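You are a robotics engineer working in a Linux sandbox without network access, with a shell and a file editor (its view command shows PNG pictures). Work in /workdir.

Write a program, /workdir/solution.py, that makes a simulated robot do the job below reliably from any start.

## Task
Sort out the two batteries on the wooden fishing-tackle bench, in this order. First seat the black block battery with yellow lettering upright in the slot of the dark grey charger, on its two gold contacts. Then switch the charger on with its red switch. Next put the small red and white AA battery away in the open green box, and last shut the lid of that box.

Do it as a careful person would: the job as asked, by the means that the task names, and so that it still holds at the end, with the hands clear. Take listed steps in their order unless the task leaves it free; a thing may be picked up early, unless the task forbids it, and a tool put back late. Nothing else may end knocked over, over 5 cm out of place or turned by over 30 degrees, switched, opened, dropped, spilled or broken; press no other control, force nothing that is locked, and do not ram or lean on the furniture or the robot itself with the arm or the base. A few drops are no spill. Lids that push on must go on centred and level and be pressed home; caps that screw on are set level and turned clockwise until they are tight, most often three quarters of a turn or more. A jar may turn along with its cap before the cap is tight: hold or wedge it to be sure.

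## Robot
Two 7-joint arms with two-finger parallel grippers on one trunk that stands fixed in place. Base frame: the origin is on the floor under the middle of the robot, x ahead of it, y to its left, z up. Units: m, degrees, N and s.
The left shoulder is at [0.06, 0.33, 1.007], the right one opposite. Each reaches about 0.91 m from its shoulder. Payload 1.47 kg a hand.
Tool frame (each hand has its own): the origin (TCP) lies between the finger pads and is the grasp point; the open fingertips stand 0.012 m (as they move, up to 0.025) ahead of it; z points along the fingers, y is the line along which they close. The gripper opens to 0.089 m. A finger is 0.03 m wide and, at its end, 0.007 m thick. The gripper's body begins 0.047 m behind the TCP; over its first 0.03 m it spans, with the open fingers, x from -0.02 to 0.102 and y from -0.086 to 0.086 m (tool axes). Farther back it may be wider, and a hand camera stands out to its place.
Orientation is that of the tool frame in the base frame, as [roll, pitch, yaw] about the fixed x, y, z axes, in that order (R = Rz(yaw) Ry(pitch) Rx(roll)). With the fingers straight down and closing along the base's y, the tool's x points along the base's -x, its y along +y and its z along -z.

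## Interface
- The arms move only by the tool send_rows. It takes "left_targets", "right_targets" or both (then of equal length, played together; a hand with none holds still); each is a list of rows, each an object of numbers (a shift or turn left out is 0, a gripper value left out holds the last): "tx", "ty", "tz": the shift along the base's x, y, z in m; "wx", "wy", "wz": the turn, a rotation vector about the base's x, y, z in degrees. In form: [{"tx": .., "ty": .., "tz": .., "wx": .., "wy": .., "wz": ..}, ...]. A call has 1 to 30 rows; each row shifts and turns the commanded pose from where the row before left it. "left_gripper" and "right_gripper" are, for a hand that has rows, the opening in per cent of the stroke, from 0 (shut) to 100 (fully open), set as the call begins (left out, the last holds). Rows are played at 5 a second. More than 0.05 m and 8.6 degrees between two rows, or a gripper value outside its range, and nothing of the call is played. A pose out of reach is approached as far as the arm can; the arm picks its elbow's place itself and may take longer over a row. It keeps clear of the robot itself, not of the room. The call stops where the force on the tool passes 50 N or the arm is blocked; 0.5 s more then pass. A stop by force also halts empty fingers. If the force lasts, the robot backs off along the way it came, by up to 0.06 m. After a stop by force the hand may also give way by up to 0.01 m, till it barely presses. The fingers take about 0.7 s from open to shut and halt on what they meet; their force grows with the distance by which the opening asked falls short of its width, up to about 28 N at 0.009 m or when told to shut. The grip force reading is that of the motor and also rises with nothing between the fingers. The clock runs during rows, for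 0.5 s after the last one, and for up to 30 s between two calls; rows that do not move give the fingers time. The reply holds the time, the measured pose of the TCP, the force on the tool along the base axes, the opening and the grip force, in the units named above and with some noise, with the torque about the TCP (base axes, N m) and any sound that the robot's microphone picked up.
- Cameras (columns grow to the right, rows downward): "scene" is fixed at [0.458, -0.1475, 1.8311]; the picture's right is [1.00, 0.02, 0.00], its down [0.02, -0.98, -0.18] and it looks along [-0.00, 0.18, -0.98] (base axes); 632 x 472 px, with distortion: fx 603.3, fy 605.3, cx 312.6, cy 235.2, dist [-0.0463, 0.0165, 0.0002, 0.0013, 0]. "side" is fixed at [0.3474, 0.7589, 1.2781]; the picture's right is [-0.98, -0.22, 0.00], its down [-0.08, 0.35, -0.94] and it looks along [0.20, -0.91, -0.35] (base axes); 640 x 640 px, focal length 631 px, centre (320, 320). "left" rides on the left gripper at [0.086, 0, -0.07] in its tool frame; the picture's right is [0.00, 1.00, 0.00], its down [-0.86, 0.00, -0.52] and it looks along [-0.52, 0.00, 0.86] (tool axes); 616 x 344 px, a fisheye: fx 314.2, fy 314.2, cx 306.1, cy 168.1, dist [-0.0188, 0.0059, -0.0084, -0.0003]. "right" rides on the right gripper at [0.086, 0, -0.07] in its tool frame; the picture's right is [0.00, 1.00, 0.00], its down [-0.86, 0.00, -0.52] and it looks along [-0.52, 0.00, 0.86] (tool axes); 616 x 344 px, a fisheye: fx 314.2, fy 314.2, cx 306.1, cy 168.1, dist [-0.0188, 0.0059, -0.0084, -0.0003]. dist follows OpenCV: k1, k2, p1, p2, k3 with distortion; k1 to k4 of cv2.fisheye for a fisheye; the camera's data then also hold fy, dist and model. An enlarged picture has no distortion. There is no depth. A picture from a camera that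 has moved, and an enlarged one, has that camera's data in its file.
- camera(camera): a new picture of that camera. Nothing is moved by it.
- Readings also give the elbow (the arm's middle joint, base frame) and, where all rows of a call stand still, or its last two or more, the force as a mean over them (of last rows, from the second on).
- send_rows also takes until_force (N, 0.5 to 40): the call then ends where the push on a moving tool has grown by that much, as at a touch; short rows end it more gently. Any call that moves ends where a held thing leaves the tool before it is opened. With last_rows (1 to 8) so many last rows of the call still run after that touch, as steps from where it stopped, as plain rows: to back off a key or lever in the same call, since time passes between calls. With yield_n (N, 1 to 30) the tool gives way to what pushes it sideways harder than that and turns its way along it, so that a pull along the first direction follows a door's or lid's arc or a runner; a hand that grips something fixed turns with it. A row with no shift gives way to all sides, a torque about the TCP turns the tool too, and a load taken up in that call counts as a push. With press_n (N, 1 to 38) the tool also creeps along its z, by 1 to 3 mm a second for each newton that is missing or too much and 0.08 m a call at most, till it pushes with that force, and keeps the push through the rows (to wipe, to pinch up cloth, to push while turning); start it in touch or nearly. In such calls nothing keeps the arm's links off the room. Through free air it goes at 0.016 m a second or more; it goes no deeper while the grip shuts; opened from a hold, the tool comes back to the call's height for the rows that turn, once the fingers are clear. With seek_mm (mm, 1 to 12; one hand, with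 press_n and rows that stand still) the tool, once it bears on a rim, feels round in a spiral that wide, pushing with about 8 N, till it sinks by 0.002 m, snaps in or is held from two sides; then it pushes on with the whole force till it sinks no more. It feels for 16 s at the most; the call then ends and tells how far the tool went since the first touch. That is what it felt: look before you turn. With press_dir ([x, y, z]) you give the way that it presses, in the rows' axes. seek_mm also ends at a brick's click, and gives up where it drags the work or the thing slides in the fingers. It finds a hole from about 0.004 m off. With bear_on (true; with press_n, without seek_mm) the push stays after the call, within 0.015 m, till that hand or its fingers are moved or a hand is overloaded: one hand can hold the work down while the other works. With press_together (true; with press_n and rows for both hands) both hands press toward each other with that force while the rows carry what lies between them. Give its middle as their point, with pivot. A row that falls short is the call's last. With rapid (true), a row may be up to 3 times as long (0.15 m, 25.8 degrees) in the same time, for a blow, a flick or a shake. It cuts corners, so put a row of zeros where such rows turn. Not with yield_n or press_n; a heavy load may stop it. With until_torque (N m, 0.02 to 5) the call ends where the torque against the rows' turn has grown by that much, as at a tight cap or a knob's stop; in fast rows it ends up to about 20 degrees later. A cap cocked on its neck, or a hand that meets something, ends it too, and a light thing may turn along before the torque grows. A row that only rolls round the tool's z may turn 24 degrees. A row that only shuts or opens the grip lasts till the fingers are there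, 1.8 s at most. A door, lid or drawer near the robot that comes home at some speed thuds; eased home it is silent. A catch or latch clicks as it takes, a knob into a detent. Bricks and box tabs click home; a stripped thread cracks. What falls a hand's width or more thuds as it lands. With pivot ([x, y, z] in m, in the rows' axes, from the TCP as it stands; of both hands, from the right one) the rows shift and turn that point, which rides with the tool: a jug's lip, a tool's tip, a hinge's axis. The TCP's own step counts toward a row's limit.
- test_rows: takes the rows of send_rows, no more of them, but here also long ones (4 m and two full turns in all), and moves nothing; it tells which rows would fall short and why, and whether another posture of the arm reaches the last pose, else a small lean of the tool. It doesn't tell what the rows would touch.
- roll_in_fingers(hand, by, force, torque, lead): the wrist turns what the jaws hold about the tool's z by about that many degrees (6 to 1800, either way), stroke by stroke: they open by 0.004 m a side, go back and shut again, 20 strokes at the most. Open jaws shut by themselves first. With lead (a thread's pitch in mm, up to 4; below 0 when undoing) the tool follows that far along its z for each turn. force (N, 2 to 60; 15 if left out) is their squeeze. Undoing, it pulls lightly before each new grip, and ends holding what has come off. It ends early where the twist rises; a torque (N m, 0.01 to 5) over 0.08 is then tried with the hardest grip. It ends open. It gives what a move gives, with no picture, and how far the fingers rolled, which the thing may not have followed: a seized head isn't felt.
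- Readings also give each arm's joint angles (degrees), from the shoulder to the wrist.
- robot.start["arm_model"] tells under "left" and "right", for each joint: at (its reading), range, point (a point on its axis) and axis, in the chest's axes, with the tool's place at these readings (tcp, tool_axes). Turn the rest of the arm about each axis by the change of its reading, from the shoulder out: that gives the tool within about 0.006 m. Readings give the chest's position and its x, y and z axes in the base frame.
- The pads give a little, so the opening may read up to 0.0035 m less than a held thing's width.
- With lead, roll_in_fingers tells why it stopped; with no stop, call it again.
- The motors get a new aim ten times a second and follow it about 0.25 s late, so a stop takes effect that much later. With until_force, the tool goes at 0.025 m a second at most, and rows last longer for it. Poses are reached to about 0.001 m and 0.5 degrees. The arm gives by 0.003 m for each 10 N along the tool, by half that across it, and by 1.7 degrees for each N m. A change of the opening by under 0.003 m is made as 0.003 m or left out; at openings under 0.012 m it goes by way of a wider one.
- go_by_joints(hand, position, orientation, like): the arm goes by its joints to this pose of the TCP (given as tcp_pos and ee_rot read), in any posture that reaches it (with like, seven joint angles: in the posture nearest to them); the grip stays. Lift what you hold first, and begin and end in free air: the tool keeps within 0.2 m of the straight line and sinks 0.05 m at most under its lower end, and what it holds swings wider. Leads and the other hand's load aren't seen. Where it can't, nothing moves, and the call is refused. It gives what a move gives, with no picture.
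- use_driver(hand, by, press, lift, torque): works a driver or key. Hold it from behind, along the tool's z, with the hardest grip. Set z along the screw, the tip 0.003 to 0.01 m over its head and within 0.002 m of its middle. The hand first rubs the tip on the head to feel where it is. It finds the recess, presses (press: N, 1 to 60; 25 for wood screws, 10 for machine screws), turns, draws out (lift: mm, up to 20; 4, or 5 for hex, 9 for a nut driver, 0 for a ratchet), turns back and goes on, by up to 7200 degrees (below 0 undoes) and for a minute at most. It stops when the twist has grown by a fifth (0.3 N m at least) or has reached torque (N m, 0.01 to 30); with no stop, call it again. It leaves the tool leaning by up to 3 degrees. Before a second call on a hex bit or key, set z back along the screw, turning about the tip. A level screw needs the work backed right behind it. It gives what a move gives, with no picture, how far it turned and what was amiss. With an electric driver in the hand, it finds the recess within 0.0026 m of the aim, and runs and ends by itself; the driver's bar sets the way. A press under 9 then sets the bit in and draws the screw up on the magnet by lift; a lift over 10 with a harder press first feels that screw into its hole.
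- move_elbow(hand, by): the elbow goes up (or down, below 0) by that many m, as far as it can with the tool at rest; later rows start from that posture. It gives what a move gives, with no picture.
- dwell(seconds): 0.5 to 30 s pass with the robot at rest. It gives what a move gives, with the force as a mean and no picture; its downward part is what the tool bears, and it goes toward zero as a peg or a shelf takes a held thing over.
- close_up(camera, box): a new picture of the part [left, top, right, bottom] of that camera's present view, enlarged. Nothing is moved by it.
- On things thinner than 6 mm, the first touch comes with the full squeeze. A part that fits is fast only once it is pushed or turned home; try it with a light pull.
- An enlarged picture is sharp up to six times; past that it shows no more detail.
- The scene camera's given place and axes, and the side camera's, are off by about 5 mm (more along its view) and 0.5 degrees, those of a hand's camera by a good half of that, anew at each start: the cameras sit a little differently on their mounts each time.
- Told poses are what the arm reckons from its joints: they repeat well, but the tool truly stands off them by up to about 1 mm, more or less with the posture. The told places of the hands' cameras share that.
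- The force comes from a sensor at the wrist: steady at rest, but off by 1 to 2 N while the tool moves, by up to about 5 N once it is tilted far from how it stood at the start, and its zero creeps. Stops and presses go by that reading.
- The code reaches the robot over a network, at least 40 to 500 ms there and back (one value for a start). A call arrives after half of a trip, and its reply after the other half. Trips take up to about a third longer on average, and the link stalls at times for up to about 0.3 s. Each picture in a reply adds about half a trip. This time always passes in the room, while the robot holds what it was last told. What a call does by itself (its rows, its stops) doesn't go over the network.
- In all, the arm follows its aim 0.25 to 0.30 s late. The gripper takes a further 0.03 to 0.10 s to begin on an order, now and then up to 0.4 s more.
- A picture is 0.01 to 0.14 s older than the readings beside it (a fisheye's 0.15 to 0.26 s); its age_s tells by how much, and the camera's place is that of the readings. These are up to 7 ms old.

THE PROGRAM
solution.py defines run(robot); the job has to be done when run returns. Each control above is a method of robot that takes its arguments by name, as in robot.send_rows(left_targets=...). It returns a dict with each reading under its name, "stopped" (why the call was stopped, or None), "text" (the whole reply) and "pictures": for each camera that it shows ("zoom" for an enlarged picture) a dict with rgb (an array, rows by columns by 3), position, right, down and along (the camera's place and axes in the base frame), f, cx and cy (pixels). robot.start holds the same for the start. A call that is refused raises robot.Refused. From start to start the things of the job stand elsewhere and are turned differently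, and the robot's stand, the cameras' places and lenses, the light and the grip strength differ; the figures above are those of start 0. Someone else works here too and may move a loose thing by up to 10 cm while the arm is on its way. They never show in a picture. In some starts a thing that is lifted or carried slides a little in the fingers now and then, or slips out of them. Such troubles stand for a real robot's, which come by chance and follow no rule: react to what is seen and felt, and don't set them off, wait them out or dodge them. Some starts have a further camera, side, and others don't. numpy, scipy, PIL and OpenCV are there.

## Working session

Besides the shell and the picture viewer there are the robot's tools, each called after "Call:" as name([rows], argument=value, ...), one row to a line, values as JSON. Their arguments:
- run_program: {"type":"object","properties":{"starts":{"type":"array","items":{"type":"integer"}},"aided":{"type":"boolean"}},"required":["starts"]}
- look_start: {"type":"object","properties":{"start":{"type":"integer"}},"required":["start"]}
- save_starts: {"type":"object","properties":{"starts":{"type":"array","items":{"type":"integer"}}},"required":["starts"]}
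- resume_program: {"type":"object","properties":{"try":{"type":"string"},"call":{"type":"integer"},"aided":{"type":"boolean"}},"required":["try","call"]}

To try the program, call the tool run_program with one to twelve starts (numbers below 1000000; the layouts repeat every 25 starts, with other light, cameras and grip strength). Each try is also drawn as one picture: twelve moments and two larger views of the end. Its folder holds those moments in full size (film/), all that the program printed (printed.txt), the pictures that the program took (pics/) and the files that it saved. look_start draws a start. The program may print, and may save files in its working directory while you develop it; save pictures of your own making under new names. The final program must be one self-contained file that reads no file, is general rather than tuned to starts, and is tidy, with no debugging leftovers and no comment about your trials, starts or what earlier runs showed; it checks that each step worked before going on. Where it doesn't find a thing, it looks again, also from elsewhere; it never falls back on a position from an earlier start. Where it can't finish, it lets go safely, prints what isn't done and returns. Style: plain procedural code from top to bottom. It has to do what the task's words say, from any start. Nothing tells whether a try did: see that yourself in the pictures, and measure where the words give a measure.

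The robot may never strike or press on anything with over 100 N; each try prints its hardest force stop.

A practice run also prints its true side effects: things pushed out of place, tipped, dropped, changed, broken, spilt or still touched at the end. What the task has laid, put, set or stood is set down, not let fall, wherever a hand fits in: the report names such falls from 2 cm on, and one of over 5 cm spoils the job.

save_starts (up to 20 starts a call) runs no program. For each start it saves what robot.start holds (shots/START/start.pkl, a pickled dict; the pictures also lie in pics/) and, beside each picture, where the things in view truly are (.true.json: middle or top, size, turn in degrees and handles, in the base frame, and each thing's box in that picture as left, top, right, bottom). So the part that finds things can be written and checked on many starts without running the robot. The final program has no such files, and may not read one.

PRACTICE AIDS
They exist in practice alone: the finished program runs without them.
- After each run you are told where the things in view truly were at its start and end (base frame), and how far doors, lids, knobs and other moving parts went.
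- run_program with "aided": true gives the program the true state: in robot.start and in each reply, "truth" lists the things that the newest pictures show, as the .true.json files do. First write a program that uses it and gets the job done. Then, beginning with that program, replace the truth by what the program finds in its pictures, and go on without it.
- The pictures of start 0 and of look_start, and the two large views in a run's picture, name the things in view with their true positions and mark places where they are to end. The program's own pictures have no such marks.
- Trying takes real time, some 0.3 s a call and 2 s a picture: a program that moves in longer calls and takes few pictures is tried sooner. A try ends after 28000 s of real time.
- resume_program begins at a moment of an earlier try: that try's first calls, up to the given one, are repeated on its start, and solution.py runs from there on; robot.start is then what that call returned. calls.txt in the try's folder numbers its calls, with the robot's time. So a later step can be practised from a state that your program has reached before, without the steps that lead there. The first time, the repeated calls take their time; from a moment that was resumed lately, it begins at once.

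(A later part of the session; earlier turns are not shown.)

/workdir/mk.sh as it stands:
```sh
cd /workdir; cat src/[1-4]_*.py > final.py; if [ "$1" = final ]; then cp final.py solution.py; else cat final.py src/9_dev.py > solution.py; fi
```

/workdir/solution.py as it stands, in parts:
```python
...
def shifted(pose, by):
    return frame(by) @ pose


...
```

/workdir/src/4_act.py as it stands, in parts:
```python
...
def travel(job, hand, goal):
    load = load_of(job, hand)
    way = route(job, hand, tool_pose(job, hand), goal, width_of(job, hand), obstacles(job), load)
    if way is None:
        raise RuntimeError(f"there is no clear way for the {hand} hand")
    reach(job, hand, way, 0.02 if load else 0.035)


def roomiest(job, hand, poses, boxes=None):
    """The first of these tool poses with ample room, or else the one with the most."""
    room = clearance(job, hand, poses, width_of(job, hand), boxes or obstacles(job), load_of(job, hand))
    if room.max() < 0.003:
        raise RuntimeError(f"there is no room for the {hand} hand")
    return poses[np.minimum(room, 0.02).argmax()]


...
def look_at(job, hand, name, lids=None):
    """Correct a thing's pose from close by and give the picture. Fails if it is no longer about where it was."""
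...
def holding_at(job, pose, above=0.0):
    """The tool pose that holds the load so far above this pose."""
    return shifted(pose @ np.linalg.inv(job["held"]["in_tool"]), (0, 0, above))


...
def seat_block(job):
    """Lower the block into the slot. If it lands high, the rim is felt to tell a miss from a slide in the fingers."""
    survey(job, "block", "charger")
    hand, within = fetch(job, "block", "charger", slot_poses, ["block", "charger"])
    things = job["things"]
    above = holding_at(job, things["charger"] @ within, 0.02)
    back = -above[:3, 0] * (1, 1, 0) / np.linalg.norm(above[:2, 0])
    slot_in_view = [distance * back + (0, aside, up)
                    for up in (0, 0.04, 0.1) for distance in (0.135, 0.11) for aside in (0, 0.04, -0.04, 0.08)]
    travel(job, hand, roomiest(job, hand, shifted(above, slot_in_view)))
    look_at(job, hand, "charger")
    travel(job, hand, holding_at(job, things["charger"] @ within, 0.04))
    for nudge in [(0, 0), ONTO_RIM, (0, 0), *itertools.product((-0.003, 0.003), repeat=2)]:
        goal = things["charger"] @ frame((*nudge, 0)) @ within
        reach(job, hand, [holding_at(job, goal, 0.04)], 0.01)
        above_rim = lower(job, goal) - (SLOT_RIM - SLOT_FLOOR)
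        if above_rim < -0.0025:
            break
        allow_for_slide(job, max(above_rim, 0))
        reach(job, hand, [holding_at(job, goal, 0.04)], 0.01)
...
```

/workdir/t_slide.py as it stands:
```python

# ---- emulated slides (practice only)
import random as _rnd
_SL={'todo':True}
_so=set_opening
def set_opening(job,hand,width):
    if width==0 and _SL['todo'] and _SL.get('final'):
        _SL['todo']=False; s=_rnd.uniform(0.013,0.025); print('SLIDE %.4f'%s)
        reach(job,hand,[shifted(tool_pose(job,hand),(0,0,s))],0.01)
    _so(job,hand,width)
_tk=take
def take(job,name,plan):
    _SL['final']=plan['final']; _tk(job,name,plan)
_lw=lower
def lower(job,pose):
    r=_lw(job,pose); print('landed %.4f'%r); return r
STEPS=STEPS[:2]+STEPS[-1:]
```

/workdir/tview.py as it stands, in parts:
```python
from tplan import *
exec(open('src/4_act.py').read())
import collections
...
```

```bash
cd /workdir && python3 - <<'E'
a=open('src/4_act.py').read()
old=a[a.index("    slot_in_view = ["):a.index("    look_at(job, hand, \"charger\")\n    travel(job, hand, holding_at(job, things[\"charger\"] @ within, 0.04))")]
new='''    stands = itertools.product((0, -0.05), (0, 0.025, 0.06, 0.1), (0.135, 0.11), (0, 0.04, -0.04, 0.08))
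    slot_in_view = [distance * back + (x, y, z) for x, z, distance, y in stands] + [(0, 0, 0.06)]
    travel(job, hand, roomiest(job, hand, shifted(above, slot_in_view)))
'''
a=a.replace(old,new)
open('src/4_act.py','w').write(a)
E
sed -n '/^ONTO_RIM/,/^def display_lit/p' src/4_act.py; sh mk.sh && cat t_slide.py >> solution.py && python3 -c "import ast;ast.parse(open('solution.py').read())"
```

```text
ONTO_RIM = (0.008, 0.008)


def seat_block(job):
    """Lower the block into the slot. If it lands high, the rim is felt to tell a miss from a slide in the fingers."""
    survey(job, "block", "charger")
    hand, within = fetch(job, "block", "charger", slot_poses, ["block", "charger"])
    things = job["things"]
    above = holding_at(job, things["charger"] @ within, 0.02)
    back = -above[:3, 0] * (1, 1, 0) / np.linalg.norm(above[:2, 0])
    stands = itertools.product((0, -0.05), (0, 0.025, 0.06, 0.1), (0.135, 0.11), (0, 0.04, -0.04, 0.08))
    slot_in_view = [distance * back + (x, y, z) for x, z, distance, y in stands] + [(0, 0, 0.06)]
    travel(job, hand, roomiest(job, hand, shifted(above, slot_in_view)))
    look_at(job, hand, "charger")
    travel(job, hand, holding_at(job, things["charger"] @ within, 0.04))
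    for nudge in [(0, 0), ONTO_RIM, (0, 0), *itertools.product((-0.003, 0.003), repeat=2)]:
        goal = things["charger"] @ frame((*nudge, 0)) @ within
        reach(job, hand, [holding_at(job, goal, 0.04)], 0.01)
        above_rim = lower(job, goal) - (SLOT_RIM - SLOT_FLOOR)
        if above_rim < -0.0025:
            break
        allow_for_slide(job, max(above_rim, 0))
        reach(job, hand, [holding_at(job, goal, 0.04)], 0.01)
    else:
        raise RuntimeError("the block keeps landing on the slot's rim")
    let_go(job)
    stow(job, "block", "charger", things["charger"] @ within)
    if contacts_on_top(close_view(job, hand, "block", things["block"]), things["block"]):
        raise RuntimeError("the block is upside down")
    set_opening(job, hand, 0)
    top = point_of(things["charger"], (0, 0, SLOT_FLOOR + BLOCK_SIZE[2]))
    if not press(job, hand, tip_at(tool_pose(job, hand), top), (6, 12), lambda height, _: abs(height) < 0.004):
        raise RuntimeError("the block does not sit on the slot's floor")


def display_lit(job, hand):
```

Call:
run_program(starts=[16008,308,312,321], aided=true)

```text
start 16008: the program ran to its end; ended at 114 s after 54 calls; force stops 0; side effects: none; picture: runs/022_start16008/film.png
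truly, at the start (base frame, m): sounder battery middle [0.514, -0.109, 0.825], turned -141.0 degrees; battery charger bay top [0.77, 0.15, 0.832], turned -90.0 degrees; battery charger switch middle [0.708, 0.115, 0.835], turned to -10.0 degrees (shut -10.0, open 10.0); aa battery middle [0.405, 0.182, 0.807], turned 57.0 degrees; lure box middle [0.639, -0.046, 0.825], turned -3.0 degrees; lure box lid middle [0.642, 0.026, 0.92], turned to 100.0 degrees (shut 0.0, open 100.0); spoon lure middle [0.495, 0.297, 0.811], turned -90.0 degrees; spoon lure middle [0.499, 0.346, 0.811], turned -77.0 degrees; wobbler lure middle [0.513, 0.395, 0.816], turned -86.0 degrees; lure tray middle [0.51, 0.38, 0.812], turned -90.0 degrees; wobbler lure middle [0.503, 0.437, 0.816], turned -79.0 degrees; wobbler lure middle [0.504, 0.475, 0.816], turned -85.0 degrees; oil lantern middle [0.64, -0.38, 0.977], turned -90.0 degrees
truly, at the end (base frame, m): sounder battery middle [0.77, 0.15, 0.857], turned 89.0 degrees; battery charger bay top [0.77, 0.15, 0.832], turned -90.0 degrees; battery charger switch middle [0.708, 0.115, 0.835], turned to -10.0 degrees (shut -10.0, open 10.0); aa battery middle [0.405, 0.182, 0.807], turned 57.0 degrees; lure box middle [0.639, -0.046, 0.825], turned -3.0 degrees; lure box lid middle [0.642, 0.026, 0.92], turned to 100.0 degrees (shut 0.0, open 100.0); spoon lure middle [0.499, 0.346, 0.811], turned -77.0 degrees; wobbler lure middle [0.513, 0.395, 0.816], turned -86.0 degrees; wobbler lure middle [0.503, 0.437, 0.816], turned -79.0 degrees; spoon lure middle [0.495, 0.297, 0.811], turned -90.0 degrees; lure tray middle [0.51, 0.38, 0.812], turned -90.0 degrees; wobbler lure middle [0.504, 0.475, 0.816], turned -85.0 degrees; oil lantern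 middle [0.64, -0.38, 0.977], turned -90.0 degrees; oil lantern globe middle [0.638, -0.38, 0.929], slid to -0.0 (shut 0.0, open 0.04); oil lantern wick dial middle [0.571, -0.38, 0.832], turned to 0.0 degrees (shut 0.0, open 90.0)
truly, parts that move: battery charger switch turns from -10 (shut) to 10 (open) degrees: -10 at the start, -10 to -10 on the way, -10 at the end; lure box lid turns from 0 (shut) to 100 (open) degrees: 100 at the start, 100 to 100 on the way, 100 at the end; oil lantern globe slides from 0 (shut) to 40 (open) mm: -0 at the start, -0 to -0 on the way, -0 at the end; oil lantern wick dial turns from 0 (shut) to 90 (open) degrees: 0 at the start, 0 to 0 on the way, 0 at the end; kitchen scale tare button slides from 0 (shut) to 2 (open) mm: -0 at the start, -0 to -0 on the way, -0 at the end; tackle bench seventh drawer slides from 0 (shut) to 394 (open) mm: 0 at the start, 0 to 0 on the way, 0 at the end; tackle bench sixth drawer slides from 0 (shut) to 394 (open) mm: 0 at the start, 0 to 0 on the way, 0 at the end; tackle bench eighth drawer slides from 0 (shut) to 394 (open) mm: 0 at the start, 0 to 0 on the way, 0 at the end
SLIDE 0.0250
landed 0.0245
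landed 0.0322
landed 0.0000
All done.
cpu 9

start 308: the program ran to its end; ended at 106 s after 54 calls; force stops 0; side effects: none; picture: runs/022_start308/film.png
truly, at the start (base frame, m): sounder battery middle [0.514, -0.109, 0.825], turned -141.0 degrees; battery charger bay top [0.77, 0.15, 0.832], turned -90.0 degrees; battery charger switch middle [0.708, 0.115, 0.835], turned to -10.0 degrees (shut -10.0, open 10.0); aa battery middle [0.405, 0.182, 0.807], turned 57.0 degrees; lure box middle [0.639, -0.046, 0.825], turned -3.0 degrees; lure box lid middle [0.642, 0.026, 0.92], turned to 100.0 degrees (shut 0.0, open 100.0); spoon lure middle [0.495, 0.297, 0.811], turned -90.0 degrees; oil lantern middle [0.64, -0.38, 0.977], turned -90.0 degrees; oil lantern globe middle [0.638, -0.38, 0.929], slid to -0.0 (shut 0.0, open 0.04); spoon lure middle [0.499, 0.346, 0.811], turned -77.0 degrees
truly, at the end (base frame, m): sounder battery middle [0.773, 0.15, 0.857], turned -90.0 degrees; battery charger bay top [0.77, 0.15, 0.832], turned -90.0 degrees; battery charger switch middle [0.708, 0.115, 0.835], turned to -10.0 degrees (shut -10.0, open 10.0); aa battery middle [0.405, 0.182, 0.807], turned 57.0 degrees; lure box middle [0.639, -0.046, 0.825], turned -3.0 degrees; lure box lid middle [0.642, 0.026, 0.92], turned to 100.0 degrees (shut 0.0, open 100.0); spoon lure middle [0.499, 0.346, 0.811], turned -77.0 degrees; wobbler lure middle [0.513, 0.395, 0.816], turned -86.0 degrees; wobbler lure middle [0.503, 0.437, 0.816], turned -79.0 degrees; spoon lure middle [0.495, 0.297, 0.811], turned -90.0 degrees; lure tray middle [0.51, 0.38, 0.812], turned -90.0 degrees; wobbler lure middle [0.504, 0.475, 0.816], turned -85.0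 degrees; oil lantern middle [0.64, -0.38, 0.977], turned -90.0 degrees; oil lantern globe middle [0.638, -0.38, 0.929], slid to -0.0 (shut 0.0, open 0.04); oil lantern wick dial middle [0.571, -0.38, 0.832], turned to 0.0 degrees (shut 0.0, open 90.0)
truly, parts that move: battery charger switch turns from -10 (shut) to 10 (open) degrees: -10 at the start, -10 to -10 on the way, -10 at the end; lure box lid turns from 0 (shut) to 100 (open) degrees: 100 at the start, 100 to 100 on the way, 100 at the end; oil lantern globe slides from 0 (shut) to 40 (open) mm: -0 at the start, -0 to -0 on the way, -0 at the end; oil lantern wick dial turns from 0 (shut) to 90 (open) degrees: 0 at the start, 0 to 0 on the way, 0 at the end; kitchen scale tare button slides from 0 (shut) to 2 (open) mm: -0 at the start, -0 to -0 on the way, -0 at the end; tackle bench seventh drawer slides from 0 (shut) to 394 (open) mm: 0 at the start, 0 to 0 on the way, 0 at the end; tackle bench sixth drawer slides from 0 (shut) to 394 (open) mm: 0 at the start, 0 to 0 on the way, 0 at the end; tackle bench eighth drawer slides from 0 (shut) to 394 (open) mm: 0 at the start, 0 to 0 on the way, 0 at the end
SLIDE 0.0155
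landed 0.0156
landed 0.0319
landed -0.0003
All done.
cpu 10

start 312: the program ran to its end; ended at 251 s after 114 calls; force stops 0; side effects: none; picture: runs/022_start312/film.png
truly, at the start (base frame, m): sounder battery middle [0.738, -0.04, 0.825], turned -145.0 degrees; battery charger bay top [0.77, 0.1, 0.832], turned -90.0 degrees; battery charger switch middle [0.708, 0.065, 0.835], turned to -10.0 degrees (shut -10.0, open 10.0); aa battery middle [0.668, 0.252, 0.807], turned 166.0 degrees; lure box middle [0.552, -0.17, 0.825], turned 102.0 degrees; lure box lid middle [0.482, -0.185, 0.92], turned to 100.0 degrees (shut 0.0, open 100.0); spoon lure middle [0.495, 0.247, 0.811], turned -90.0 degrees; spoon lure middle [0.499, 0.296, 0.811], turned -77.0 degrees
truly, at the end (base frame, m): sounder battery middle [0.773, 0.101, 0.857], turned -91.0 degrees; battery charger bay top [0.77, 0.099, 0.832], turned -90.0 degrees; battery charger switch middle [0.708, 0.064, 0.835], turned to -10.0 degrees (shut -10.0, open 10.0); aa battery middle [0.668, 0.252, 0.807], turned 166.0 degrees; lure box middle [0.552, -0.17, 0.825], turned 102.0 degrees; lure box lid middle [0.482, -0.185, 0.92], turned to 100.0 degrees (shut 0.0, open 100.0); wobbler lure middle [0.503, 0.387, 0.816], turned -79.0 degrees; wobbler lure middle [0.513, 0.345, 0.816], turned -86.0 degrees; wobbler lure middle [0.504, 0.425, 0.816], turned -85.0 degrees; spoon lure middle [0.499, 0.296, 0.811], turned -77.0 degrees; lure tray middle [0.51, 0.33, 0.812], turned -90.0 degrees; spoon lure middle [0.495, 0.247, 0.811], turned -90.0 degrees; oil lantern middle [0.64, -0.43, 0.977], turned -90.0 degrees; oil lantern globe middle [0.638, -0.43, 0.929], slid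 to -0.0 (shut 0.0, open 0.04); oil lantern wick dial middle [0.571, -0.43, 0.832], turned to 0.0 degrees (shut 0.0, open 90.0)
truly, parts that move: battery charger switch turns from -10 (shut) to 10 (open) degrees: -10 at the start, -10 to -10 on the way, -10 at the end; lure box lid turns from 0 (shut) to 100 (open) degrees: 100 at the start, 100 to 100 on the way, 100 at the end; oil lantern globe slides from 0 (shut) to 40 (open) mm: -0 at the start, -0 to -0 on the way, -0 at the end; oil lantern wick dial turns from 0 (shut) to 90 (open) degrees: 0 at the start, 0 to 0 on the way, 0 at the end; kitchen scale tare button slides from 0 (shut) to 2 (open) mm: -0 at the start, -0 to -0 on the way, -0 at the end; dynamo lamp crank turns from 0 (shut) to 360 (open) degrees: 0 at the start, 0 to 0 on the way, 0 at the end; dynamo lamp switch turns from -10 (shut) to 10 (open) degrees: -10 at the start, -10 to -10 on the way, -10 at the end
seat the block battery in the charger: the block is not where it was
SLIDE 0.0239
landed 0.0261
landed 0.0315
seat the block battery in the charger: the block is not in the fingers as it should be
landed 0.0013
landed -0.0001
All done.
cpu 68

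start 321: the program ran to its end; ended at 126 s after 64 calls; force stops 0; side effects: none; picture: runs/022_start321/film.png
truly, at the start (base frame, m): sounder battery middle [0.543, 0.006, 0.825], turned 6.0 degrees; battery charger bay top [0.77, 0.15, 0.832], turned -90.0 degrees; battery charger switch middle [0.708, 0.115, 0.835], turned to -10.0 degrees (shut -10.0, open 10.0); aa battery middle [0.626, 0.174, 0.807], turned 24.0 degrees; lure box middle [0.484, -0.206, 0.825], turned -69.0 degrees; lure box lid middle [0.551, -0.18, 0.92], turned to 100.0 degrees (shut 0.0, open 100.0); spoon lure middle [0.495, 0.297, 0.811], turned -90.0 degrees; oil lantern middle [0.64, -0.38, 0.977], turned -90.0 degrees; oil lantern globe middle [0.638, -0.38, 0.929], slid to -0.0 (shut 0.0, open 0.04); spoon lure middle [0.499, 0.346, 0.811], turned -77.0 degrees; oil lantern wick dial middle [0.571, -0.38, 0.832], turned to 0.0 degrees (shut 0.0, open 90.0); lure tray middle [0.51, 0.38, 0.812], turned -90.0 degrees; wobbler lure middle [0.513, 0.395, 0.816], turned -86.0 degrees
truly, at the end (base frame, m): sounder battery middle [0.769, 0.15, 0.857], turned 90.0 degrees; battery charger bay top [0.77, 0.15, 0.832], turned -90.0 degrees; battery charger switch middle [0.708, 0.115, 0.835], turned to -10.0 degrees (shut -10.0, open 10.0); aa battery middle [0.626, 0.174, 0.807], turned 24.0 degrees; lure box middle [0.484, -0.206, 0.825], turned -69.0 degrees; lure box lid middle [0.551, -0.18, 0.92], turned to 100.0 degrees (shut 0.0, open 100.0); spoon lure middle [0.499, 0.346, 0.811], turned -77.0 degrees; wobbler lure middle [0.513, 0.395, 0.816], turned -86.0 degrees; wobbler lure middle [0.503, 0.437, 0.816], turned -79.0 degrees; spoon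 lure middle [0.495, 0.297, 0.811], turned -90.0 degrees; lure tray middle [0.51, 0.38, 0.812], turned -90.0 degrees; wobbler lure middle [0.504, 0.475, 0.816], turned -85.0 degrees; oil lantern middle [0.64, -0.38, 0.977], turned -90.0 degrees; oil lantern globe middle [0.638, -0.38, 0.929], slid to -0.0 (shut 0.0, open 0.04); oil lantern wick dial middle [0.571, -0.38, 0.832], turned to 0.0 degrees (shut 0.0, open 90.0)
truly, parts that move: battery charger switch turns from -10 (shut) to 10 (open) degrees: -10 at the start, -10 to -10 on the way, -10 at the end; lure box lid turns from 0 (shut) to 100 (open) degrees: 100 at the start, 100 to 100 on the way, 100 at the end; oil lantern globe slides from 0 (shut) to 40 (open) mm: -0 at the start, -0 to -0 on the way, -0 at the end; oil lantern wick dial turns from 0 (shut) to 90 (open) degrees: 0 at the start, 0 to 0 on the way, 0 at the end; kitchen scale tare button slides from 0 (shut) to 2 (open) mm: -0 at the start, -0 to -0 on the way, -0 at the end; dynamo lamp crank turns from 0 (shut) to 360 (open) degrees: 0 at the start, 0 to 0 on the way, 0 at the end; dynamo lamp switch turns from -10 (shut) to 10 (open) degrees: -10 at the start, -10 to -10 on the way, -10 at the end
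seat the block battery in the charger: the block is not where it was
SLIDE 0.0157
landed 0.0221
landed 0.0321
landed 0.0000
All done.
cpu 14
```

```bash
cd /workdir && sh mk.sh final && python3 -c "import ast;ast.parse(open('solution.py').read())" && awk 'length>120' solution.py | wc -l; wc -l solution.py; grep -n "open(\|pickle\|truth\|VERBOSE" solution.py | grep -v "FULLY_OPEN\|LID_OPEN"; grep -n "#" solution.py | cut -c1-130; cp solution.py final_v4.py; md5sum solution.py
```

```text
0
1355 solution.py
28:# ---------------------------------------------------------------- geometry
126:# ---------------------------------------------------------------- seeing
318:# colour, height and radius of the patch that gives a thing away; how far off it may lie; the turns to try
378:# ---------------------------------------------------------------- planning
734:# ---------------------------------------------------------------- moving
864:# ---------------------------------------------------------------- looking
1076:# ---------------------------------------------------------------- taking and leaving
1220:# ---------------------------------------------------------------- the four steps
da06758e435a6a6b15c2ee1b1e9744ca  solution.py
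```

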